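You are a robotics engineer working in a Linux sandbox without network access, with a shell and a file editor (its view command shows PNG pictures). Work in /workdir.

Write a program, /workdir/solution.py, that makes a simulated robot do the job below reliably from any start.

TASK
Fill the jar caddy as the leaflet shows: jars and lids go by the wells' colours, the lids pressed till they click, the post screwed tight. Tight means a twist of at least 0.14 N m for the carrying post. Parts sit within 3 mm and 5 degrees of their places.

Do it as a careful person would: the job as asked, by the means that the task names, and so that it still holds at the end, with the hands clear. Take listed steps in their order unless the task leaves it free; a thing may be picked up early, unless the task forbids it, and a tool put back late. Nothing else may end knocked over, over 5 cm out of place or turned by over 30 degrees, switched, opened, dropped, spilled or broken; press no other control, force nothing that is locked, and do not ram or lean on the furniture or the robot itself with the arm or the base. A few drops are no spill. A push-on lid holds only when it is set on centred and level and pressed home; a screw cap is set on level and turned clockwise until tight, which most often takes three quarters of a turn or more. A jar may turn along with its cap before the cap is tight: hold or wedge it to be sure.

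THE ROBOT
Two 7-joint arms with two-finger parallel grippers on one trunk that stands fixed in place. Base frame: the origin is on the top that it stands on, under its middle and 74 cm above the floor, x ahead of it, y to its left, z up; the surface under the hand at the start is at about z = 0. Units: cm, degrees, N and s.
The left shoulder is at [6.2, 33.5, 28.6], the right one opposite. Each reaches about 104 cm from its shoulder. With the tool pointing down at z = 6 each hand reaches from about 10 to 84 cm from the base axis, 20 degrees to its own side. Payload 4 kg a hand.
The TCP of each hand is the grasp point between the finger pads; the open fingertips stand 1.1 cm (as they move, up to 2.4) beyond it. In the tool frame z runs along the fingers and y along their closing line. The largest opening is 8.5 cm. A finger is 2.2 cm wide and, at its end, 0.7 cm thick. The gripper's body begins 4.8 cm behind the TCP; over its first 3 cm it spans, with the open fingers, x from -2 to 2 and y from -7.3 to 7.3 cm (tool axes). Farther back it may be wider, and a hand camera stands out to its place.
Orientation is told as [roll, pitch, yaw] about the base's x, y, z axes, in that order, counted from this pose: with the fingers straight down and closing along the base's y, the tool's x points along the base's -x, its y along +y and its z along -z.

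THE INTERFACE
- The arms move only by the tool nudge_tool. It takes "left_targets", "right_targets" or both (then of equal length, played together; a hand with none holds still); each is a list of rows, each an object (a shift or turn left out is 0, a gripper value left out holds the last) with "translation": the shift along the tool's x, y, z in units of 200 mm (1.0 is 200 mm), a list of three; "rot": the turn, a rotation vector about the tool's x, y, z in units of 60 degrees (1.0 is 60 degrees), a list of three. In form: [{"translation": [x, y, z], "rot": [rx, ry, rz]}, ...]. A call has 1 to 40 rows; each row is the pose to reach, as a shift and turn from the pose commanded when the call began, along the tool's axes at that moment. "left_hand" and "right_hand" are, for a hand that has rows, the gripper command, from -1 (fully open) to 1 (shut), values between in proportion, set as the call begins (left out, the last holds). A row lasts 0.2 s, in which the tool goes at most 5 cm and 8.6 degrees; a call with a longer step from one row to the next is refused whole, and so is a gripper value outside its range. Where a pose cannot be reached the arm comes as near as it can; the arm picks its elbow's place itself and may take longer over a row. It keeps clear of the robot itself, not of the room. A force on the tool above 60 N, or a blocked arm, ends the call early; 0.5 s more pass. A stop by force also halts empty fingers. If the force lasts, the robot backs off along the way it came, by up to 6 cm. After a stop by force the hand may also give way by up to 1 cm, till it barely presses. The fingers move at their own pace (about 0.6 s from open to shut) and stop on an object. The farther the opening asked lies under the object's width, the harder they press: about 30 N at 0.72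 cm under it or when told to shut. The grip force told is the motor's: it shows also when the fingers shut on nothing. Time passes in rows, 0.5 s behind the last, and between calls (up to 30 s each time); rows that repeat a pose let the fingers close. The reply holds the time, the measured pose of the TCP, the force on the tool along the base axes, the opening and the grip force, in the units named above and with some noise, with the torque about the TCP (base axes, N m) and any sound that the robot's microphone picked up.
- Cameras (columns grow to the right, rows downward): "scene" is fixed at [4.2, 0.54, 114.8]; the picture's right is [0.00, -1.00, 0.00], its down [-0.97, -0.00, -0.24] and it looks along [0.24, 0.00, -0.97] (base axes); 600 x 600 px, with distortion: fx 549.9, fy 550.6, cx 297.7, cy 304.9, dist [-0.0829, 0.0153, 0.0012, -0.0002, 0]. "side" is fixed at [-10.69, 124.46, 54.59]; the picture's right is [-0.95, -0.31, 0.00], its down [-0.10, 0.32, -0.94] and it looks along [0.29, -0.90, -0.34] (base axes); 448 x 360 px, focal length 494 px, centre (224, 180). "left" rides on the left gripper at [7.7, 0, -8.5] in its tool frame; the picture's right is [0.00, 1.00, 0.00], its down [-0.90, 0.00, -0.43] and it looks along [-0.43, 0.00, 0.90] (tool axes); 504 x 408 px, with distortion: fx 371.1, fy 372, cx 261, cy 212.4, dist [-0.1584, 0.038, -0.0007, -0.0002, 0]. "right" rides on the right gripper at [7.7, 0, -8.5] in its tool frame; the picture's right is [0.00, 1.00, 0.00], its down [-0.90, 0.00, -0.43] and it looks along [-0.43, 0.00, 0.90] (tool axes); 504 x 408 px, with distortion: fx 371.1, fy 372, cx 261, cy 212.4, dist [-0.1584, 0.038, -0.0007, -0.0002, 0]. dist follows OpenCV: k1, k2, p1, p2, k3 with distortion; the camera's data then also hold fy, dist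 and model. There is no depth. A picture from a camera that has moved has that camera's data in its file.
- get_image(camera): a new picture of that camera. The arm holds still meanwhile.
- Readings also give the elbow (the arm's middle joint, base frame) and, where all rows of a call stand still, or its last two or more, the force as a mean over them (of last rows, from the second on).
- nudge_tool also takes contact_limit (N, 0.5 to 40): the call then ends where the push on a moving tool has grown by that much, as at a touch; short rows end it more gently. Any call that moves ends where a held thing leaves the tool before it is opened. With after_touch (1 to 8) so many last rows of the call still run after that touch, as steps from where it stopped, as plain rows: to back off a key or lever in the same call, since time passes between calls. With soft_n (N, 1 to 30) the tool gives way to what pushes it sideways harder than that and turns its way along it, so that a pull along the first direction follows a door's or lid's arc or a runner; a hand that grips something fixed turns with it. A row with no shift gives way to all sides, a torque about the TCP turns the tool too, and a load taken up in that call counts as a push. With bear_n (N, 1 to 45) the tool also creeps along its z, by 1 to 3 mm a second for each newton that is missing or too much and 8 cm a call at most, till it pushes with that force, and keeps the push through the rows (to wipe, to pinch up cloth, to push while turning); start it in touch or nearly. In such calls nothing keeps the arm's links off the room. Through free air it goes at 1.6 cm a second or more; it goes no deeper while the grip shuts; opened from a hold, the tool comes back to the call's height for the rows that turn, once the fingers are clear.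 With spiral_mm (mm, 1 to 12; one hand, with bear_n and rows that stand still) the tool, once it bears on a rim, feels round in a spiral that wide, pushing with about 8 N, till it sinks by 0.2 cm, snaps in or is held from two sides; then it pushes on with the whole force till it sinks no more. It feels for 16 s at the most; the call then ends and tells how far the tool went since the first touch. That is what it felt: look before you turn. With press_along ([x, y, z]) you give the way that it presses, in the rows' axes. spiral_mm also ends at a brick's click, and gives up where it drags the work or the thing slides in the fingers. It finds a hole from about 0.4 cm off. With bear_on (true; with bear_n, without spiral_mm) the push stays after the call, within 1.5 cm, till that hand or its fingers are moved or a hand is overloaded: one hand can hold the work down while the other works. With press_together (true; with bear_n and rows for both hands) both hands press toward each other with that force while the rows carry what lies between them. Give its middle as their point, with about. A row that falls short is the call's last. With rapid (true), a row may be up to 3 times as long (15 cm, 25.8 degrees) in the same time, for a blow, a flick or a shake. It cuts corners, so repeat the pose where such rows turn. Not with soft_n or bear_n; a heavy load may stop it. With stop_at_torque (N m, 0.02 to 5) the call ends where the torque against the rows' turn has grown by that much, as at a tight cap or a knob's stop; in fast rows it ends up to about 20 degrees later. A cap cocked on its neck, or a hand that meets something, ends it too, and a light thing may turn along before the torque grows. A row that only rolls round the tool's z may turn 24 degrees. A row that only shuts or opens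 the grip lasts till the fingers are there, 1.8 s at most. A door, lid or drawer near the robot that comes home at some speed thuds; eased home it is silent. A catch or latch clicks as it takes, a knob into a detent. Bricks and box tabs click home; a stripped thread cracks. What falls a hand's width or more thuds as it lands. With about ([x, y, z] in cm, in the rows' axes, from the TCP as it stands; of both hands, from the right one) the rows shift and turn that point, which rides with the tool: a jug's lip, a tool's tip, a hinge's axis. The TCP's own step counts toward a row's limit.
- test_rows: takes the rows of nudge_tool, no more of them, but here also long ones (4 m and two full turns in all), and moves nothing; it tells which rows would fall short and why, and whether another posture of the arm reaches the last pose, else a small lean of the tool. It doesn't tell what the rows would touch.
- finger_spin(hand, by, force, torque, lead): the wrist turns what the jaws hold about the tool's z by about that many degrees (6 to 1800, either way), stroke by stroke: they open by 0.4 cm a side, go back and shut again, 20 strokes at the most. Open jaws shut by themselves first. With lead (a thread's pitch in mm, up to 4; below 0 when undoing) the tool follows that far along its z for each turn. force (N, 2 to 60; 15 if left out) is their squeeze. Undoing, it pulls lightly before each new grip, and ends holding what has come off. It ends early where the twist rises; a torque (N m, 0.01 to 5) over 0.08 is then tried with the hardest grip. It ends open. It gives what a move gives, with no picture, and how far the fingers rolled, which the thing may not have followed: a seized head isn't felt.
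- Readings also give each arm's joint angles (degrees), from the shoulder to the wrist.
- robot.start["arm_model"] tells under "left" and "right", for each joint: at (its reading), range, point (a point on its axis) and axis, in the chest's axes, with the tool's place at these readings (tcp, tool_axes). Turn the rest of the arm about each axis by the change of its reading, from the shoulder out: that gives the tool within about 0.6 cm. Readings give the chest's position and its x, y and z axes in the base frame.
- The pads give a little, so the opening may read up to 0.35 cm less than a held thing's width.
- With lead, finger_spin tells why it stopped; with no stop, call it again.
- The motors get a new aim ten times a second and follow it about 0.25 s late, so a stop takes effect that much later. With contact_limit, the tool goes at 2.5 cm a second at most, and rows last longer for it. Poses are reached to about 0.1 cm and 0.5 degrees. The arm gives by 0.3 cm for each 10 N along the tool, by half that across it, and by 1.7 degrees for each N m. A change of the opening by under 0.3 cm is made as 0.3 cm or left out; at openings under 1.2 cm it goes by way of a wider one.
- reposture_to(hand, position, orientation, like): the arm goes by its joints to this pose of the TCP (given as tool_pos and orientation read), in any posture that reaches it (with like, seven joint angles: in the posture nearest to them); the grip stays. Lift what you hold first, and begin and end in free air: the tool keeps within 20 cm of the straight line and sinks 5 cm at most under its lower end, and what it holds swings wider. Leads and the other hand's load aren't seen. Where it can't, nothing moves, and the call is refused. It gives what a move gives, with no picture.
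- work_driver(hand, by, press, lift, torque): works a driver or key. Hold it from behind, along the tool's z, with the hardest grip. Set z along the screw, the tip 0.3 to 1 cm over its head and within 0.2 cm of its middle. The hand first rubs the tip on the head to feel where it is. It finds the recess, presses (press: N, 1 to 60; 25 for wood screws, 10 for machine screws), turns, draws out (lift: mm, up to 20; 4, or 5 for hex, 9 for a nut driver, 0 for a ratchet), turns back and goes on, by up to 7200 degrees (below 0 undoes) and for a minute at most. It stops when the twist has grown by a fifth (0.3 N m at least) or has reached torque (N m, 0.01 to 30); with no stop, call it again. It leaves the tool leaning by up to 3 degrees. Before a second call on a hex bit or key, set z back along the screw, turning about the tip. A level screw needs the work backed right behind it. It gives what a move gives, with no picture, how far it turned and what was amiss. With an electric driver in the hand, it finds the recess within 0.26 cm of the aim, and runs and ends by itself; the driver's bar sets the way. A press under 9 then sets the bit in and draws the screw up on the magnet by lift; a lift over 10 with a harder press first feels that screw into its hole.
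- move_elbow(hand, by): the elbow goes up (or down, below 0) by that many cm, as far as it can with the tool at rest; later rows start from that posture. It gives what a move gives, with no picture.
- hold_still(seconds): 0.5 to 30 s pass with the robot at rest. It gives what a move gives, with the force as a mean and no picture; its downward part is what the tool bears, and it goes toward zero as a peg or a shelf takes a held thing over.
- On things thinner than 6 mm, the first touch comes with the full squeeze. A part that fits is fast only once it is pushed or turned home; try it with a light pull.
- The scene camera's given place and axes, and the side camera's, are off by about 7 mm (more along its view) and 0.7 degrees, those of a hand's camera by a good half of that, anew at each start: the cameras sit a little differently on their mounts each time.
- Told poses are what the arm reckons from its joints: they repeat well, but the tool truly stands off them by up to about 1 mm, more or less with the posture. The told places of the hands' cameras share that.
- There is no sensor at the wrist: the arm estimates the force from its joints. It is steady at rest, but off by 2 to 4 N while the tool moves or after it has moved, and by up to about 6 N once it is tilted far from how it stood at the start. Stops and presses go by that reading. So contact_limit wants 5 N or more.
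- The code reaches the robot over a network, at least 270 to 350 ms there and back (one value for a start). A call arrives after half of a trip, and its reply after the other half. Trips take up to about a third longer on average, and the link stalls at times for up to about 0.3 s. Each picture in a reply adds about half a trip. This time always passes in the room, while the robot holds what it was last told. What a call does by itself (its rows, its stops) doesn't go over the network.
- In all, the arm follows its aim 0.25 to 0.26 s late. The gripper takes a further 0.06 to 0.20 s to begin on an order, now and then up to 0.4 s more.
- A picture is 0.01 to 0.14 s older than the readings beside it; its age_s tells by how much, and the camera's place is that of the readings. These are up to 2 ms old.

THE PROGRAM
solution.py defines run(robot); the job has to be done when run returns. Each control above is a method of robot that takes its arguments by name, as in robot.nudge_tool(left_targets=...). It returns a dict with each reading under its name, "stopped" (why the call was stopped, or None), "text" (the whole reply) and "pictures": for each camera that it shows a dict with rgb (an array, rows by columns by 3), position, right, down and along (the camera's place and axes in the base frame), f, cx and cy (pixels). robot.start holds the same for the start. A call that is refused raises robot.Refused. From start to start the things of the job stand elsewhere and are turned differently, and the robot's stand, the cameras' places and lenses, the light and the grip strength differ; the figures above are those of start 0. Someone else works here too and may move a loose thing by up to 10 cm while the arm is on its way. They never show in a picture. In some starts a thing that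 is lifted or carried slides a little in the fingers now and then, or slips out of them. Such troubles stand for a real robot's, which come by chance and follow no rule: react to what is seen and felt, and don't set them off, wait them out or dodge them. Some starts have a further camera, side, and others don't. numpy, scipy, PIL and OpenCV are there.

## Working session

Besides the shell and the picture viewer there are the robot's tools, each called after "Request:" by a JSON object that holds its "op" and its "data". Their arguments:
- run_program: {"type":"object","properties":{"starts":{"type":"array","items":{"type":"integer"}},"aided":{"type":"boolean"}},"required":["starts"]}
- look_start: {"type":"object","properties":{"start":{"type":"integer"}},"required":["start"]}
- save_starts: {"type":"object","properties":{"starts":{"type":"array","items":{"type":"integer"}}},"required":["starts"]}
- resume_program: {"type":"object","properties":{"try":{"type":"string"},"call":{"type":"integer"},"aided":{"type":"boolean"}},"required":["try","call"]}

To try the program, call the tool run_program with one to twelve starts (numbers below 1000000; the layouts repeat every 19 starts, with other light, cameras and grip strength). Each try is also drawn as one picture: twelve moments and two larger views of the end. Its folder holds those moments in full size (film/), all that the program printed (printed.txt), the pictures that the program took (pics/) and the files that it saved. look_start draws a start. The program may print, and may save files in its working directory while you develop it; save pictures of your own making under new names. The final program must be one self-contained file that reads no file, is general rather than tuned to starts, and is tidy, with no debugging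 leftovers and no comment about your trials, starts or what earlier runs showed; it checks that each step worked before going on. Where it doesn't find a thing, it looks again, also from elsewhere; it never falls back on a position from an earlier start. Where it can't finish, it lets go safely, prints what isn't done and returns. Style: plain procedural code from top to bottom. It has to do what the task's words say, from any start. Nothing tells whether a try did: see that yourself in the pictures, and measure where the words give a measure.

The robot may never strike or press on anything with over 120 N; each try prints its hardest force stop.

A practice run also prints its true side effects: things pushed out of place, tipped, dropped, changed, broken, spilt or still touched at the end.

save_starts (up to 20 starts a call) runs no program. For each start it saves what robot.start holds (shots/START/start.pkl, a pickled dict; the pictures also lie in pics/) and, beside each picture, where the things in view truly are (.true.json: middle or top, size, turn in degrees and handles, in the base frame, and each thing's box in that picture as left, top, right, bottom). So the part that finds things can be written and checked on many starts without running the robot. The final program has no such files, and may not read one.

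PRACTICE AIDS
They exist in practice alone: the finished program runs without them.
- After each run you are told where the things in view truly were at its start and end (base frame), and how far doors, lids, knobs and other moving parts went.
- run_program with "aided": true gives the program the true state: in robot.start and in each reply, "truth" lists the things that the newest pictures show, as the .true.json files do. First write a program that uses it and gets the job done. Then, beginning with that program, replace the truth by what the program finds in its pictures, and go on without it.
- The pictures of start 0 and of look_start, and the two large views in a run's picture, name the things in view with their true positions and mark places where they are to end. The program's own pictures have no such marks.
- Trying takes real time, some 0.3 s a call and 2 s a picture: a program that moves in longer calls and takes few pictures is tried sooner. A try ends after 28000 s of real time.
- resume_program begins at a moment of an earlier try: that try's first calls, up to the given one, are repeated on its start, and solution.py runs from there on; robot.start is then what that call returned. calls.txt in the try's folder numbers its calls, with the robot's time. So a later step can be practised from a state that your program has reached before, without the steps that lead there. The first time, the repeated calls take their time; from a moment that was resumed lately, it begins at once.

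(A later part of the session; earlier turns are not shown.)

```bash
cd /workdir && cat src/e_task.py
```

```text
# ---------------------------------------------------------------- the steps

def shun(hand, position, axes):
    STATE['shunned'].append((hand, position, axes))


def pick_up(part, plan):
    """Looks at a part and takes it. Tells whether it did, which it doesn't if the look calls for a new plan."""
    hand, grip, pick = plan['hand'], plan['grip'], plan['pick']
    take_turn(hand)
    try:
        set_fingers(hand, pick['opening'])
        travel(hand, drawn_back(pick['position'], pick['axes']), pick['axes'])
    except Trouble:
        shun(hand, pick['position'], pick['axes'])
        raise
    check_parts([take_picture(hand)], part)
    if any(other['foot'] is None and other['searches'] == 0 for other in PARTS.values()) or part['foot'] is None:
        return False
    position, axes = holding_pose(grip, part['foot'], part['axis'], pick['axes'])
    if (np.linalg.norm(position - pick['position']) > 1.5 or angle_between(axes[:, 2], pick['axes'][:, 2]) > 15
            or grip_clearance(part, grip, position, axes, pick['opening']) < min(pick['room'] - .15, .3)):
        return False
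    way = [drawn_back(position, axes), position - 6.5 * axes[:, 2], position]
    if not can_move(hand, way, axes):
        shun(hand, position, axes)
        raise Trouble(f"the {part['name']} can't be reached that way")
    move(hand, way[:2], axes)
    move(hand, way[2:], axes, contact_limit=7)
    if np.linalg.norm(tool_pose(hand)[0] - position) > .35:
        shun(hand, position, axes)
        raise Trouble(f"the fingers met something on the way to the {part['name']}")
    set_fingers(hand, 0)
    if abs(opening_of(hand) - grip['width']) > .45:
        set_fingers(hand, pick['opening'])
        raise Trouble(f"the fingers didn't get hold of the {part['name']}")
    STATE['held'] = dict(hand=hand, part=part, grip=dict(grip))
    part['searches'] = 0
    return True


def measure_grip(picture):
    """Measures how the held part sits between the fingers; it may have slid down or turned."""
    hand, part, grip = holding()
    position, axes = tool_pose(hand)
    views, closing = views_of(part, [picture], position), axes[:, 1]
    across, down, _ = frame_about(closing, np.cross(closing, UP)).T
    freedom = np.array([[*.04 * across, 0, 0, 0], [*.25 * down, 0, 0, 0], [*.1 * closing, 0, 0, 0],
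                        [0, 0, 0, *.1 * closing]])

    def poses(rows):
        turned = Rotation.from_rotvec(rows[:, 2:] * closing).apply(part['axis'])
        return mark_of(part) + rows[:, :2] @ [across, down] - SHAPES[part['kind']]['mark'] * turned, turned

    guesses = np.random.default_rng(0).normal(size=(600, 3)) * [.2, .7, .25]
    slid = climb(lambda rows: match_score(part, views, *poses(rows)) - .15 * rows[:, 0] ** 2, guesses,
                 np.array([.1, .3, .1]), count=120)[0]
    starts = np.array([(0, sunk, turn) for sunk in (0, slid[1]) for turn in (0, -.2, .2, -.42, .42, -.7, .7)] + [slid])
    matches = [judge_pose(part, views, foot, axis, freedom, resting=False) for foot, axis in zip(*poses(starts))]
    counts = np.array([len(part_outline(part, foot, axis, picture['eye'])[0]) for _, foot, axis in matches])
    merits = np.array([match[0] for match in matches]) * np.sqrt(counts / counts[0]) + .07 * (starts == 0).all(1)
    sure, foot, axis = matches[merits.argmax()]
    if sure > (.55 if merits.argmax() else .4):
        grip.update(foot=grip['foot'] + (foot - part['foot']) @ axes * [1, 0, 1], axis=axis @ axes)
        part.update(foot=position + axes @ grip['foot'], axis=axis)


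def check_colour(picture):
    """Makes sure, seen from close by, that the held part isn't another one of its kind."""
    part = STATE['held']['part']
    views = views_of(part, [picture], mark_of(part))
    likeness = {other['name']: part_scores(other, views, part['foot'][None], part['axis'][None])[0, 0]
                for other in PARTS.values() if other['kind'] == part['kind'] and not other['placed']}
    best = PARTS[max(likeness, key=likeness.get)]
    if likeness[best['name']] > max(.35, 2 * likeness[part['name']]):
        for key in ('foot', 'axis', 'last'):
            best[key], part[key] = part[key], best[key]
        STATE['held']['part'] = best
        raise Trouble(f"that was the {best['name']}, not the {part['name']}")


def let_go(opening):
    hand = STATE['held']['hand']
    STATE['held'] = None
    set_fingers(hand, opening)


def draw_back(hand):
    move(hand, [drawn_back(*tool_pose(hand))])


def carry_over(plan):
    """Carries the held part over its place and looks at both. Gives the tool's pose that puts it there."""
    hand, part, grip = holding()
    refound = False
    for _ in range(4):
        put = plan['put']
        try:
            carry(put['position'], put['axes'])
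        except Trouble:
            if STATE['held']:
                shun(hand, put['position'], put['axes'])
            raise
        picture = take_picture(hand)
        measure_grip(picture)
        if plan['final']:
            check_colour(picture)
            if not follow_caddy([picture]) and not refound:
                refind_caddy()
                take_turn(hand)
                refound = True
            plan['foot'] = seat_of(part)
        position, axes = holding_pose(grip, plan['foot'], plan['axis'], put['axes'])
        here, turn = tool_pose(hand)
        if np.linalg.norm((position - here)[:2]) < 2.5 and np.trace(axes.T @ turn) > 2.97:
            return position, axes
        plan['put'] = best_stance(part, hand, grip, plan['foot'], plan['axis'], PUT_SLACKS, .1)
        if not plan['put']:
            break
    raise Trouble(f"the {part['name']} can't be put there as it is held")


def lower_to(hand, position, axes, height):
    """Brings the tool over a pose at the height that it has, and then down to this height above the pose."""
    move(hand, [np.r_[position[:2], tool_pose(hand)[0][2]], position + height * UP], axes)


def set_down(plan):
    """Sets the held part down in the open."""
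    hand, part, _ = holding()
    position, axes = carry_over(plan)
    lower_to(hand, position, axes, 3)
    if not feel_down(hand, position, axes, 1.2, 6)[1]:
        feel_down(hand, position - UP, axes, .3, 6)
    let_go(plan['put']['opening'] + .5)
    part.update(foot=np.r_[part['foot'][:2], plan['foot'][2]], axis=plan['axis'])
    draw_back(hand)


def set_in(plan):
    """Sets the held part into its well, on its jar or on the stud, and feels that it has gone in."""
    hand, part, _ = holding()
    entry = ENTRIES[part['kind']]
    for _ in range(3):
        position, axes = carry_over(plan)
        lower_to(hand, position, axes, entry + 1.5)
        above, touched = feel_down(hand, position, axes, entry + .4, 8)
        if .55 * entry < above < entry + .6:
            command('nudge_tool', **{f'{hand}_targets': [{}] * 3}, bear_n=10, spiral_mm=4)
            above = tool_pose(hand)[0][2] - position[2]
        if touched and above <= .55 * entry or 'snap' in STATE['heard']:
            return
        move(hand, [tool_pose(hand)[0] + .5 * UP])
        if move(hand, [tool_pose(hand)[0] + 2.5 * UP], contact_limit=6)['stopped'] and part['kind'] == 'post':
            feel_down(hand, position + above * UP, axes, .3, 6)   # it hangs on the thread, so it is on after all
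            return
    raise Trouble(f"the {part['name']} didn't go in")


def press_lid(lid, hand):
    """Presses a lid that lies on its jar with the shut fingertips till it clicks."""
    position, axes = tool_pose(hand)
    axes = frame_about(-UP, axes[:, 0])
    top = seat_of(lid) + (LID_HEIGHT + finger_tip(0)) * UP
    move(hand, [position + 3 * UP, top + 1.2 * UP], axes)
    set_fingers(hand, 0)
    for depth in (0, .25, .45):
        if 'snap' not in STATE['heard']:
            feel_down(hand, top, axes, .5, 8)
            command('nudge_tool', **{f'{hand}_targets': [{}] * 8}, bear_n=45)
        if 'snap' not in STATE['heard'] and depth:
            move(hand, [tool_pose(hand)[0] - depth * UP] * 4)
        move(hand, [top + 1.2 * UP])
    move(hand, [raised(top)])
    lid['fast'] = 'snap' in STATE['heard']
    if not lid['fast']:
        lid['placed'] = False
        raise Trouble(f"the {lid['name']} didn't click")


def spin_post(hand, way, twist):
    """Turns the post by its knob, on (1) or off (-1). Tells whether it got tight, or came off.

    The strokes keep to the middle of the wrist's range; toward its ends the arm would lose its posture.
    """
    for _ in range(24):
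        stopped = str(command('finger_spin', hand=hand, by=way * POST_STROKE, force=20, torque=twist,
                              lead=way * POST_PITCH_MM)['stopped'])
        if 'torque asked' in stopped:
            return way > 0
        if opening_of(hand) < KNOB_WIDTH + .4:
            return way < 0 and opening_of(hand) > KNOB_WIDTH - .5
        back = -way * POST_STROKE / 2 - joints_of(hand)[6]
        command('nudge_tool', **{f'{hand}_targets': [{'rot': [0, 0, back / 60 * row / 12]} for row in range(1, 13)]})
    return False


def screw_post(post, hand):
    """Turns the post, held on the stud by its knob, till it is tight, and feels that it has gone all the way down."""
    held, start = STATE['held'], tool_pose(hand)[0]
    STATE['held'] = None
    tight = spin_post(hand, 1, POST_TWIST)
    set_fingers(hand, 6)
    axes = frame_about(-UP, tool_pose(hand)[1][:, 0])
    top = np.r_[start[:2], CADDY_TOP + POST_LENGTH + finger_tip(0)]
    move(hand, [tool_pose(hand)[0] + 2 * UP, top + 1.8 * UP])
    set_fingers(hand, 0)
    above, touched = feel_down(hand, top, axes, .9, 6)
    move(hand, [top + 1.8 * UP])
    if tight and touched and above < .35:
        post.update(foot=seat_of(post), axis=UP, placed=True, fast=True)
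        return draw_back(hand)
    if tight and touched:   # it has jammed on the way down, so it is taken off again
        set_fingers(hand, 6)
        move(hand, [start], contact_limit=7)
        if spin_post(hand, -1, 2 * POST_TWIST):
            STATE['held'] = held
    raise Trouble("the post didn't screw down")


def plan_or_make_room(part):
    """Gives the next move: of the part itself, or of a neighbour that is in the way."""
    plan = next_move(part, .45) or next_move(part, .2)
    loose = [other for other in PARTS.values() if other is not part and other['foot'] is not None
             and not other['placed'] and other['name'] not in STATE['moved']]
    for other in sorted(loose, key=lambda other: solid_distance(part, mark_of(other)))[:3]:
        aside = not plan and solid_distance(part, mark_of(other)) < 7 and next_move(other, .2, first_stage=1)
        if aside:
            return other, aside
    plan = plan or next_move(part, -.35) or next_move(part, -.8)
    if not plan:
        lose(part)
        raise Trouble(f"there is no way to take the {part['name']}")
    return part, plan


def advance(part):
    """Takes one step toward having a part in its place and fast."""
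    search_missing(part)
    if part['foot'] is None:
        raise Trouble(f"the {part['name']} wasn't found")
    mover, plan = plan_or_make_room(part)
    if not pick_up(mover, plan):
        return
    if is_on_stud(mover):
        return screw_post(mover, plan['hand'])
    if not plan['final']:
        STATE['moved'].append(mover['name'])
        return set_down(plan)
    STATE['heard'] = ''
    set_in(plan)
    if part['kind'] == 'post':
        return screw_post(part, plan['hand'])
    let_go(plan['put']['opening'])
    part.update(foot=seat_of(part), axis=UP, placed=True)
    if part['kind'] == 'lid':
        return press_lid(part, plan['hand'])
    draw_back(plan['hand'])
    part['fast'] = True


def put_aside():
    """Sets down what is held, standing if it can be, at the nearest free place that the hand reaches."""
    hand, part, grip = holding()
    for axes in ([UP], lying_axes(part['kind']), [-UP]):
        for foot, axis in free_places(part, axes):
            put = best_stance(part, hand, grip, foot, axis, PUT_SLACKS, 0)
            if put:
                return set_down(dict(put=put, foot=foot, axis=axis, final=False))
    put_down_here()


def put_down_here():
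    """Lowers what is held till it touches something, and lets go of it."""
    hand, part, grip = holding()
    move(hand, [tool_pose(hand)[0] * [1, 1, 0] + 2 * UP], contact_limit=6)
    let_go(grip['width'] + 1.5)
    lose(part)


def recover():
    """Brings the hands back into free air, empty, after a step that failed."""
    for unload in [put_aside] * 3 + [put_down_here] * 2:
        try:
            if STATE['held']:
                unload()
            for hand in HANDS:
                if tool_pose(hand)[0][2] < HOVER_HEIGHT - 1:
                    draw_back(hand)
            return
        except Exception as trouble:
            print(trouble)


def attempt(step, *arguments):
    """Runs a step. Where it fails, says why and recovers. Tells whether it went well."""
    try:
        step(*arguments)
        return True
    except Exception as trouble:
        print(trouble)
        recover()
        return False


def finish(part):
    """Works on a part till it is fast in its place, or till too much has gone wrong."""
    STATE.update(shunned=[], moved=[])
    part['searches'] = troubles = 0
    for _ in range(30):
        given_up = troubles > 11 or part['foot'] is None and part['searches'] >= MOST_SEARCHES
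        if part['fast'] or given_up or STATE['held']:
            return
        troubles += not attempt(advance, part)


def straighten(part, top):
    """Bears on the top of a jar that stands askew in its well, or on its lid, and draws it over the well's middle."""
    fingertips = dict(foot=finger_tip(2) * UP, axis=-UP, width=2)
    stances = {hand: best_stance(part, hand, fingertips, top, UP, (0,), .3) for hand in HANDS}
    if not any(stances.values()):
        raise Trouble(f"the {part['name']} stands askew, out of reach")
    hand = min(filter(stances.get, HANDS), key=lambda hand: stances[hand]['cost'])
    position, axes = stances[hand]['position'], stances[hand]['axes']
    take_turn(hand)
    set_fingers(hand, 2)
    travel(hand, raised(position), axes)
    move(hand, [position + 1.5 * UP])
    feel_down(hand, position, axes, 1.2, 6)
    way = np.linspace(0, 1, 6)[:, None] * (part['foot'] - top) * [1, 1, 0]
    move(hand, tool_pose(hand)[0] + np.vstack([way, way[[-1] * 4]]), bear_n=15)
    move(hand, [position + 1.5 * UP])
    move(hand, [raised(position)])


def inspect_caddy(parts):
    """Looks whether the parts that were put in are in their places, and whether the jars stand straight."""
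    pictures = refind_caddy()
    for part in parts:
        if part['fast']:
            foot = part['foot'] - (part['kind'] == 'post') * (SEATS['post'] - CADDY_TOP) * UP
            views = views_of(part, pictures, mark_of(part))
            if len(views) > 1 and part_scores(part, views, foot[None], UP[None])[0, 0] < .15:
                print(f"the {part['name']} isn't in its place")
                lose(part)
    for colour in COLOURS:
        jar, lid = PARTS[f'{colour} jar'], PARTS[f'{colour} lid']
        if jar['fast']:
            part = lid if lid['fast'] else jar
            top = top_of(part, pictures)
            jar['askew'] = np.linalg.norm((top - part['foot'])[:2]) > .45
            if jar['askew']:
                straighten(part, top)


def fill_with(kind):
    """Puts in all parts of one kind, in the leaflet's order, and checks them."""
    parts = [part for part in PARTS.values() if part['kind'] == kind
             and (kind != 'lid' or PARTS[f"{part['colour']} jar"]['fast'])]
    for turn in range(4):
        for part in parts:
            finish(part)
        attempt(inspect_caddy, parts)
        if (turn or all(part['fast'] for part in parts)) and not any(part['askew'] for part in PARTS.values()):
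            return


def run(robot):
    STATE.update(robot=robot, readings=dict(robot.start), heard='', held=None, parked=set(), shunned=[], moved=[],
                 mount={hand: np.zeros(6) for hand in HANDS}, white={})
    ROOM.clear()
    list_parts()
    if attempt(survey) or attempt(survey):
        for kind in SHAPES:
            fill_with(kind)
    for hand in HANDS:
        attempt(park, hand)
    undone = [name for name, part in PARTS.items() if not part['fast'] or part['askew']]
    print('Not done: ' + ', '.join(undone) if undone else 'The caddy is filled.')
```

```bash
cd /workdir && cat src/a_base.py src/d_move.py
```

```text
"""Fills the jar caddy: the jars, then the lids, then the carrying post.

Lengths are in cm, angles in degrees and forces in N. Every part is a body of
revolution, whose pose is the middle of its foot and the direction of its axis.
"""
from functools import cache

import cv2
import numpy as np
from scipy.optimize import least_squares, linear_sum_assignment
from scipy.spatial.transform import Rotation

# The leaflet's order, for the jars and again for the lids.
COLOURS = ('red', 'yellow', 'green', 'teal', 'orange', 'blue', 'black', 'purple')
FILLINGS = dict(zip(COLOURS, ('chilli', 'lemon', 'herb', 'herb', 'cumin', 'pale', 'black', 'pale')))
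# Hue, its spread, and the saturations between which a paint begins to count.
PAINTS = {
    'red': (0, 20, .24, .42), 'yellow': (53, 13, .36, .52), 'green': (106, 22, .14, .30),
    'teal': (180, 26, .14, .30), 'orange': (28, 14, .34, .47), 'blue': (225, 20, .18, .34),
    'purple': (272, 24, .13, .28), 'chilli': (2, 20, .08, .25), 'lemon': (56, 15, .12, .30),
    'herb': (72, 26, .07, .20), 'cumin': (32, 15, .10, .25), 'wood': (30, 15, .17, .30),
    'any': (0, 1e4, .14, .28)}

# solids: cylinders (from, to, radius) along the axis, for keeping clear.
# faces: cones (from, radius, to, radius, paint, weight), for recognising.
# rims: circles (station, radius, paint, side on which the body lies, what ends there).
# sides: cones (from, radius, to, radius, paint) whose flanks show as edges.
# mark: the station of the patch of colour that catches the eye; heights: where that patch is sought.
# plain: the match that a part in plain sight reaches.
SHAPES = {
    'jar': dict(
        solids=[(0, 6, 2.1)], plain=.75, mark=3.4, heights=(2.2, 3.2, 4.2, 5.4, 6.6),
        faces=[(2.4, 2.12, 4.4, 2.12, 'own', 3), (.45, 1.88, 2.3, 1.88, 'filling', .5),
               (4.6, 1.85, 5.5, 1.6, 'filling', .5), (5.5, 1.6, 5.5, 0, 'filling', 1),
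               (.45, 0, .45, 1.88, 'filling', 1)],
        rims=[(2.4, 2.12, 'own', 1, 'band'), (4.4, 2.12, 'own', -1, 'band'),
              (5.5, 1.6, 'filling', -1, 'sunk'),
              (6, 1.7, 'filling', -1, 'mouth'), (.45, 1.88, 'filling', 1, 'body')],
        sides=[(2.6, 2.12, 4.25, 2.12, 'own'), (.7, 1.88, 2.1, 1.88, 'filling')]),
    'lid': dict(
        solids=[(0, 1.6, 2.3)], plain=.9, mark=.8, heights=(1.2, 2.2, 3.2, 4.4, 6, 8),
        faces=[(0, 2.26, 1.5, 2.26, 'own', 1), (1.6, 2.2, 1.6, 0, 'own', 1), (0, 0, 0, 2.2, 'own', 1)],
        rims=[(.05, 2.26, 'own', 1, 'body'), (1.48, 2.25, 'own', -1, 'body'), (0, 1.93, 'own', 1, 'hole'),
              (1.48, 2.25, 'own', -1, 'bevel'), (1.6, 2.12, 'own', -1, 'bevel')],
        sides=[(.2, 2.27, 1.3, 2.27, 'own')]),
    'post': dict(
        solids=[(0, 1.7, 1.1), (1.7, 8.4, .6), (8.4, 11.2, 1.7)], plain=.58, mark=10, heights=(1.7, 2.6, 5, 8, 11, 14),
        faces=[(8.4, .65, 9.2, 1.7, 'own', 1), (9.2, 1.7, 10.9, 1.7, 'own', 1), (10.9, 1.7, 11.15, 1.45, 'own', 1),
               (11.15, 1.45, 11.15, 0, 'own', 1), (0, 1.1, 1.5, 1.1, 'metal', 1.5), (2, .6, 8.3, .6, 'metal', 1.5)],
        rims=[(0, 1.1, 'metal', 1, 'body'), (1.5, 1.1, 'metal', -1, 'disc'), (8.4, .65, 'own', 1, 'body'),
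              (9.2, 1.7, 'own', 1, 'body'), (10.9, 1.7, 'own', -1, 'body'), (11.15, 1.45, 'own', -1, 'body')],
        sides=[(.2, 1.1, 1.3, 1.1, 'metal'), (2.4, .6, 5.1, .6, 'metal'), (5.4, .6, 8, .6, 'metal'),
               (9.4, 1.7, 10.7, 1.7, 'own')])}

CADDY_HALF, CADDY_TOP, STUD_TOP, RING_RADIUS, WELL_RADIUS = (13.2, 7.4), 3.1, 4.5, 2.79, 2.2
WELLS = np.array([(x, y, CADDY_TOP) for y in (4.1, -4.1) for x in (9.6, 3.2, -3.2, -9.6)])
SEATS = {'jar': 1.3, 'lid': 6.35, 'post': 3.6}   # the height of a part's foot when it has been set in
ENTRIES = {'jar': 1.8, 'lid': .95, 'post': .9}   # how far a part sinks to there from where it meets the rim
CARRY_HEIGHTS = {'jar': 8.3, 'lid': 4.3, 'post': 4.3}   # the least height at which a part is carried
LID_HEIGHT, POST_LENGTH, KNOB_WIDTH = 1.6, 11.15, 3.4
POST_PITCH_MM, POST_STROKE, POST_TWIST = 1.25, 120, .25   # the twist in N m
MAT_HALF, MAT_TOP, MAT_PIN = (13.85, 12.95), .8, (9, -8.5)
LEAFLET_HALF, LEAFLET_LENGTH, LEAFLET_SLOPE = 21, 30.2, np.array([.5, 0, .866])
SILL_BEHIND, SILL_TOP, WALL_BEHIND = 14, 21, 20   # from the leaflet's foot

HANDS = {'left': 1, 'right': -1}
SHOULDERS = {hand: np.array([6, 33 * side, 28.58]) for hand, side in HANDS.items()}
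JOINT_SIGNS = {'left': np.array([-1, 1, 1, 1, 1, 1, 1]), 'right': np.array([1, 1, -1, 1, -1, 1, -1])}
JOINT_LIMITS = np.array([175, 126, 175, 145, 175, 117, 175])
UPPER_ARM, FOREARM, WRIST_TO_TCP = 42.08, 31.44, 30.95
CAMERA_AT, CAMERA_ALONG = np.array([7.7, 0, -8.5]), np.array([-.4315, 0, .9021])
TOOL_DOWN = np.diag([-1., 1., -1.])
UP = np.array([0., 0., 1.])
SLIDING = np.eye(6)[[0, 1, 5]]   # the shifts and the turn of a thing that stays on the ground
HOVER_HEIGHT = 17
MOST_SEARCHES = 6
KEPT_MAPS = 4
# By how much the fingers open wider than a part: to take it, to take it from a tight place, and to let go.
PICK_SLACKS, TIGHT_SLACKS, PUT_SLACKS = (2.2, 1.5, .9), (.9, .5), (1.2, .7)

# Places of the left hand's camera with the hand's yaw and pitch; the right hand mirrors them.
SURVEY = [((24, 56, 38), 195, 8), ((36, 62, 40), 265, 5), ((56, 50, 42), 195, 10), ((54, 16, 42), 170, 5),
          ((24, 15, 38), 170, 6), ((33, 6, 40), 90, 0), ((44, 36, 40), 75, 3), ((36, 12, 38), 15, 0)]
WIDER_SURVEY = [((42, 0, 44), 0, -5), ((44, 40, 44), 80, -12), ((26, 8, 42), 130, 10), ((22, 66, 42), 200, 5),
                ((30, 72, 42), 290, 0), ((42, 52, 44), 100, 0)]

STATE = {}   # the robot, its last readings, the cameras' corrections
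ROOM = {}    # poses (x, y, yaw) of the caddy, the mats and the leaflet; the wells' colours
PARTS = {}   # the jars, the lids and the post, by name


class Trouble(Exception):
    """A step didn't work out."""


class Refusal(Trouble):
    """The robot refused a call, and nothing moved."""


# ---------------------------------------------------------------- geometry

def unit(v):
    return v / (np.linalg.norm(v, axis=-1, keepdims=True) + 1e-12)


def dot(a, b):
    return (a * b).sum(-1)


def angle_between(a, b):
    return np.degrees(np.arccos(np.clip(dot(a, b), -1, 1)))


def circle(count):
    angles = np.linspace(0, 2 * np.pi, count, endpoint=False)
    return np.stack([np.cos(angles), np.sin(angles), 0 * angles], -1)


def frame_about(axis, toward=(.6, .48, .64)):
    """Three axes as columns: the third is axis, the first points to toward as well as it can."""
    toward = np.asarray(toward) + [1e-6, 2e-6, 0]
    first = unit(toward - dot(toward, axis)[..., None] * axis)
    return np.stack([first, np.cross(axis, first), axis], -1)


def from_flat(pose, local):
    """Points of a thing that stands at (x, y, yaw), in the base frame."""
    x, y, yaw = np.moveaxis(np.asarray(pose, float)[..., None], -2, 0)
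    c, s = np.cos(np.radians(yaw)), np.sin(np.radians(yaw))
    a, b, z = np.atleast_2d(local).T
    return np.stack([x + c * a - s * b, y + s * a + c * b, z + 0 * x], -1)


def to_flat(pose, points):
    c, s = np.cos(np.radians(pose[2])), np.sin(np.radians(pose[2]))
    return (points - [pose[0], pose[1], 0]) @ np.array([[c, -s, 0], [s, c, 0], [0, 0, 1]])


def inside_by(pose, half, points):
    """How far points lie within a rectangle's outline; below 0 outside it."""
    return (half - abs(to_flat(pose, points)[..., :2])).min(-1)


def ground_height(points):
    """The height at which a part would rest: on the table, a mat, the caddy, in a well or on what fills the well."""
    height = np.zeros(points.shape[:-1])
    for mat in ROOM.get('mats', []):
        height[inside_by(mat, MAT_HALF, points) > 0] = MAT_TOP
    if 'caddy' in ROOM:
        over = inside_by(ROOM['caddy'], CADDY_HALF, points) > 0
        levels = np.array([SEATS['lid'] + LID_HEIGHT * PARTS[f'{colour} lid']['placed']
                           if PARTS[f'{colour} jar']['placed'] else SEATS['jar'] for colour in ROOM['wells']])
        to_wells = np.linalg.norm(to_flat(ROOM['caddy'], points[over])[:, None, :2] - WELLS[:, :2], axis=-1)
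        height[over] = np.where(to_wells.min(1) < WELL_RADIUS + .3, levels[to_wells.argmin(1)], CADDY_TOP)
    return height


def layout_middle():
    return np.mean([pose[1] for pose in ROOM['mats'] + [ROOM['caddy']]])


def rim_points(kind, foot, axis, count=12):
    """Points round both ends of each of a part's cylinders."""
    local = np.concatenate([radius * circle(count) + station * UP
                            for low, high, radius in SHAPES[kind]['solids'] for station in (low, high)])
    return foot[..., None, :] + local @ np.swapaxes(frame_about(axis), -1, -2)


def mark_of(part):
    return part['foot'] + SHAPES[part['kind']]['mark'] * part['axis']


def finger_tip(opening):
    """How far the fingertips stand beyond the TCP; they swing on an arc."""
    return np.sqrt(5.7 ** 2 - (opening / 2 - .6) ** 2) - 3.3


def box_points(low, high, step):
    counts = [int(np.ceil((b - a) / step)) + 1 for a, b in zip(low, high)]
    grid = np.stack(np.meshgrid(*map(np.linspace, low, high, counts)), -1).reshape(-1, 3)
    return grid[np.isclose(grid, low).any(1) | np.isclose(grid, high).any(1)]


def finger_pieces(opening):
    """Pad, finger, knuckle and outer link of both fingers, as points in the tool's axes."""
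    y, tip = opening / 2, finger_tip(opening)
    pieces = [box_points((-1.1, y, tip - 3.75), (1.1, y + .75, tip), .75),
              box_points((-.8, y + .7, tip - 4), (.8, y + 1.25, tip - .6), .9),
              np.concatenate([box_points((-1.5, y + .5, z), (1.5, y + 1.3 + 1.8 * k, z + .01), 1)
                              for k, z in ((0, tip - 3.4), (.5, tip - 4.1), (1, tip - 4.8))]),
              np.concatenate([box_points((-1.9, 0, z), (1.9, y + 3.1 + k * (3.9 - y) * .85, z + .01), 1.3)
                              for k, z in ((0, min(tip - 5.8, -4.8)), (.5, -6), (1, -7.5), (1, -9))])]
    return pieces + [piece * [1, -1, 1] for piece in pieces]


# ---------------------------------------------------------------- moving

def command(control, **arguments):
    """Calls one of the robot's controls, and keeps track of the readings, the sounds and what is held."""
    robot = STATE['robot']
    try:
        reply = getattr(robot, control)(**arguments)
    except robot.Refused as refusal:
        raise Refusal(f'{control} was refused: {refusal}')
    STATE['readings'].update(reply)
    STATE['heard'] += str(reply.get('heard', ''))
    held = STATE['held']
    if held:
        position, axes = tool_pose(held['hand'])
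        held['part'].update(foot=position + axes @ held['grip']['foot'], axis=axes @ held['grip']['axis'])
        if opening_of(held['hand']) < held['grip']['width'] - .85:
            STATE['held'] = None
            lose(held['part'])
            raise Trouble(f"the {held['part']['name']} slipped out")
    return reply


def lose(part):
    part.update(last=mark_of(part), foot=None, axis=None, placed=False, fast=False, askew=False)


def take_picture(hand):
    return prepare_picture(command('get_image', camera=hand)['pictures'][hand], hand, opening_of(hand))


def rows_through(hand, places, axes=None):
    """Rows that take the tool through the places, turning it to axes on the way to the first."""
    start, start_axes = tool_pose(hand)
    turn = np.zeros(3) if axes is None else Rotation.from_matrix(start_axes.T @ axes).as_rotvec(degrees=True)
    rows, last = [], start
    for place in places:
        count = 1 + int(max(np.linalg.norm(place - last) / 3, 0 if rows else np.linalg.norm(turn) / 6))
        shares = np.arange(1, count + 1) / count
        rows += [{'translation': ((last + share * (place - last) - start) @ start_axes / 20).tolist(),
                  'rot': (turn * (1 if rows else share) / 60).tolist()} for share in shares]
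        last = place
    return rows


def move(hand, places, axes=None, **options):
    return command('nudge_tool', **{f'{hand}_targets': rows_through(hand, places, axes)}, **options)


def can_move(hand, places, axes):
    return 'fall short' not in command('test_rows', **{f'{hand}_targets': rows_through(hand, places, axes)})['text']


def set_fingers(hand, opening):
    command('nudge_tool', **{f'{hand}_targets': [{}] * 4, f'{hand}_hand': max(1 - 2 * opening / 8.5, -1)})


def feel_down(hand, position, axes, slow_from, limit):
    """Lowers the tool till it touches, slowly near position. Gives how far above that it ends, and if it touched."""
    heights = np.arange(slow_from, -.6, -.12)
    stopped = move(hand, position + heights[:, None] * UP, axes, contact_limit=limit)['stopped']
    above = tool_pose(hand)[0][2] - position[2]
    return above, bool(stopped) or above > heights[-1] + .25


def swing(hand, position, axes, joints):
    """Takes an arm by its joints to a pose; where that is refused, the tool goes the same way by rows."""
    angles = Rotation.from_matrix(axes @ TOOL_DOWN).as_euler('xyz', degrees=True)
    try:
        command('reposture_to', hand=hand, position=position.tolist(), orientation=angles.tolist(),
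                like=(joints * JOINT_SIGNS[hand]).tolist())
    except Refusal:
        way = np.linspace(joints_of(hand), joints, 2 + int(abs(joints - joints_of(hand)).max() / 35))[1:]
        for place, turn in zip(*arm_chain(hand, way)[2:]):
            if not can_move(hand, [place], turn) or move(hand, [place], turn)['stopped']:
                break
    reached, reached_axes = tool_pose(hand)
    if np.linalg.norm(reached - position) > 1.5 or np.trace(axes.T @ reached_axes) < 2.95:
        raise Trouble(f"the {hand} arm didn't get there")


def travel(hand, position, axes, enough=2.5):
    """Takes a hand to a pose through free air, higher up if the direct way is too tight."""
    start, start_axes = tool_pose(hand)
    routes = []
    for shift in ((0, 0, 0), (0, 0, 6), (-5, 0, 10), (0, 0, 16), (-10, 0, 16), (6, 0, 12)):
        poses = [(start + shift, start_axes), (position + shift, axes)] * any(shift) + [(position, axes)]
        route = [(place, turn, joints_for(hand, place, turn)) for place, turn in poses]
        if route[-1][2] is None:
            raise Trouble('a pose is out of reach')
        route = [stop for stop in route if stop[2] is not None]
        routes.append((path_clearance(hand, [joints_of(hand)] + [stop[2] for stop in route]) - .1 * len(route), route))
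        if routes[-1][0] > enough:
            break
    room, route = max(routes, key=lambda route: route[0])
    if room < min(0, path_clearance(hand, [joints_of(hand)] * 2) - .8):
        raise Trouble('there is no free way')
    STATE['parked'].discard(hand)
    for stop in route:
        swing(hand, *stop)


def carry(position, axes):
    """Lifts the held part no higher than the way needs, and takes it over the pose at which it is to be put."""
    hand, part, _ = holding()
    poses = [tool_pose(hand), (position + 3.5 * UP, axes)]
    for height in np.arange(CARRY_HEIGHTS[part['kind']], 16, 1.5):
        ends = [(place + UP * max(height - place[2] - (load_points() @ turn[2]).min(), 0), turn)
                for place, turn in poses]
        joints = [joints_for(hand, *end) for end in ends]
        if all(angles is not None for angles in joints) and path_clearance(hand, joints) > 1.5:
            break
    move(hand, [ends[0][0]])
    travel(hand, *ends[1], enough=1)


def park(hand):
    if hand not in STATE['parked']:
        travel(hand, np.array([30., 55 * HANDS[hand], 32]), tool_axes(170 * HANDS[hand]))
        STATE['parked'].add(hand)


def take_turn(hand):
    park(other_hand(hand))


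# ---------------------------------------------------------------- looking round

def view_from(hand, eye, axes):
    """A picture from a place of the camera; none if the hand can't get there."""
    if not holds(hand) and opening_of(hand) < 8:
        set_fingers(hand, 8.5)
    held = STATE['held']
    try:
        travel(hand, eye - axes @ CAMERA_AT, axes)
    except Trouble:
        if STATE['held'] is not held:
            raise
        return []
    return [take_picture(hand)]


def look_round(point, distance, count):
    """Pictures of a point from several sides, taken with the nearer hand as far as it reaches."""
    pictures, yaws = [], []
    for hand in sorted(HANDS, key=lambda hand: abs(np.linalg.norm(SHOULDERS[hand] - point) - 45) + 99 * holds(hand)):
        way = point - SHOULDERS[hand]
        for turn in (70, 290, 180, 120, 240, 30, 330):
            yaw = np.degrees(np.arctan2(way[1], way[0])) + HANDS[hand] * turn
            axes = tool_axes(yaw, 3)
            eye = point - distance * axes @ CAMERA_ALONG + 3 * axes[:, 0]
            joints = joints_for(hand, eye - axes @ CAMERA_AT, axes)
            fresh = all(abs((yaw - used + 180) % 360 - 180) > 35 for used in yaws)
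            if len(pictures) < count and fresh and joints is not None:
                take_turn(hand)
                if path_clearance(hand, [joints] * 2) > 3:
                    pictures += view_from(hand, eye, axes)
                    yaws.append(yaw)
    return pictures


def sweep(hand, places, turn=0):
    """Pictures from a list of places, with the hand turned on by turn at each."""
    take_turn(hand)
    side = HANDS[hand]
    return [picture for (x, y, z), yaw, pitch in places
            for picture in view_from(hand, np.array([x, side * y, z], float), tool_axes(side * (yaw + turn), pitch))]


def calibration_views(hand):
    """Close pictures of the caddy from four sides, each with the caddy in another part of the field."""
    take_turn(hand)
    middle = np.array([*ROOM['caddy'][:2], CADDY_TOP - .8])
    way, pictures = middle - SHOULDERS[hand], []
    for turn, pitch, distance, aside in ((65, 12, 25, 5), (150, -5, 24, -5), (210, 15, 27, 5), (295, -5, 23, -4)):
        axes = tool_axes(np.degrees(np.arctan2(way[1], way[0])) + HANDS[hand] * turn, pitch)
        pictures += view_from(hand, middle + axes @ ([-3, aside, 0] - distance * CAMERA_ALONG), axes)
    return pictures


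def calibrate_cameras(more_pictures):
    """Learns from close pictures of the caddy how the cameras sit. Tells whether its edges then agree."""
    pictures = calibration_views('right') + calibration_views('left') + more_pictures
    return fit_caddy(pictures, (.8, .6, .4, .25, .15, .15), calibrate=True) >= .55


def survey():
    """Looks over the whole table, finds all that is on it and learns how the hands' cameras sit."""
    for hand in sorted(HANDS, key=lambda hand: -HANDS[hand] * tool_pose(hand)[0][1]):
        park(hand)
    pictures = []
    for hand in HANDS:
        pictures += sweep(hand, SURVEY)
        STATE['white'][hand] = find_white([picture for picture in pictures if picture['hand'] == hand])
    central = [picture for picture in pictures if abs(picture['eye'][1]) < 20]
    for hand in HANDS:
        if not find_caddy(central):
            central += sweep(hand, WIDER_SURVEY)
    if 'caddy' not in ROOM:
        raise Trouble("the caddy wasn't found")
    find_furniture(pictures)
    if not calibrate_cameras(central[::2]):
        refind_caddy()
        calibrate_cameras([])
    find_furniture(pictures)
    find_parts(pictures, .45)


def refind_caddy():
    """Seeks the caddy round where it was. Gives the pictures that show it."""
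    for distance in (34, 42):
        pictures = look_round(np.array([*ROOM['caddy'][:2], CADDY_TOP]), distance, 3)
        if pictures and (follow_caddy(pictures) or find_caddy(pictures) and follow_caddy(pictures, (.8, .6, .4))):
            return pictures
    raise Trouble("the caddy wasn't found again")


def follow_caddy(pictures, reaches=(.45,)):
    """Measures the caddy's pose anew, and with it that of the parts in it. Tells whether it was where expected."""
    before = ROOM['caddy']
    seat_placed_parts()
    found = fit_caddy(pictures, (*reaches, .3, .15, .15)) > .5
    if not found:
        ROOM['caddy'] = before
    seat_placed_parts()
    return found


def seat_placed_parts():
    for part in PARTS.values():
        if part['placed']:
            part['foot'] = seat_of(part)


def check_parts(pictures, sought=None):
    """Checks that the loose parts in view are where they were, and measures the sought one closely."""
    for part in sorted(PARTS.values(), key=lambda part: part is not sought):
        if part['foot'] is None or part['placed'] or STATE['held'] and STATE['held']['part'] is part:
            continue
        if part is not sought:
            showing = [picture for picture in pictures if share_in_view(part, picture) > .85]
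            colour, outline = part_scores(part, views_of(part, showing, mark_of(part)),
                                          part['foot'][None], part['axis'][None])
            if not showing or colour[0] > .3 and outline[0] > .15:
                continue
        sure, foot, axis = track_part(part, pictures)
        if sure > .45:
            part.update(foot=foot, axis=axis)
        elif part is sought or sure < .25:
            lose(part)


def search_missing(wanted):
    """Seeks the parts whose place isn't known: round where they were, then all over the table, then farther out.
    For the wanted one, all that is done once more from other angles."""
    for part in PARTS.values():
        while part['foot'] is None and part['searches'] < (MOST_SEARCHES if part is wanted else 2):
            again, scope = divmod(part['searches'], 3) if part['last'] is not None else (part['searches'], 2)
            if scope == 0:
                pictures = look_round(part['last'] * [1, 1, 0], 38 - 8 * again, 3 + 2 * again)
                follow_caddy(pictures)
            else:
                places = SURVEY if scope == 1 else SURVEY + WIDER_SURVEY
                pictures = [picture for hand in HANDS for picture in sweep(hand, places, -35 * again)]
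            check_parts(pictures)
            part['searches'] += 1
            find_parts(pictures, .55 if part['searches'] == 1 else .42)
```

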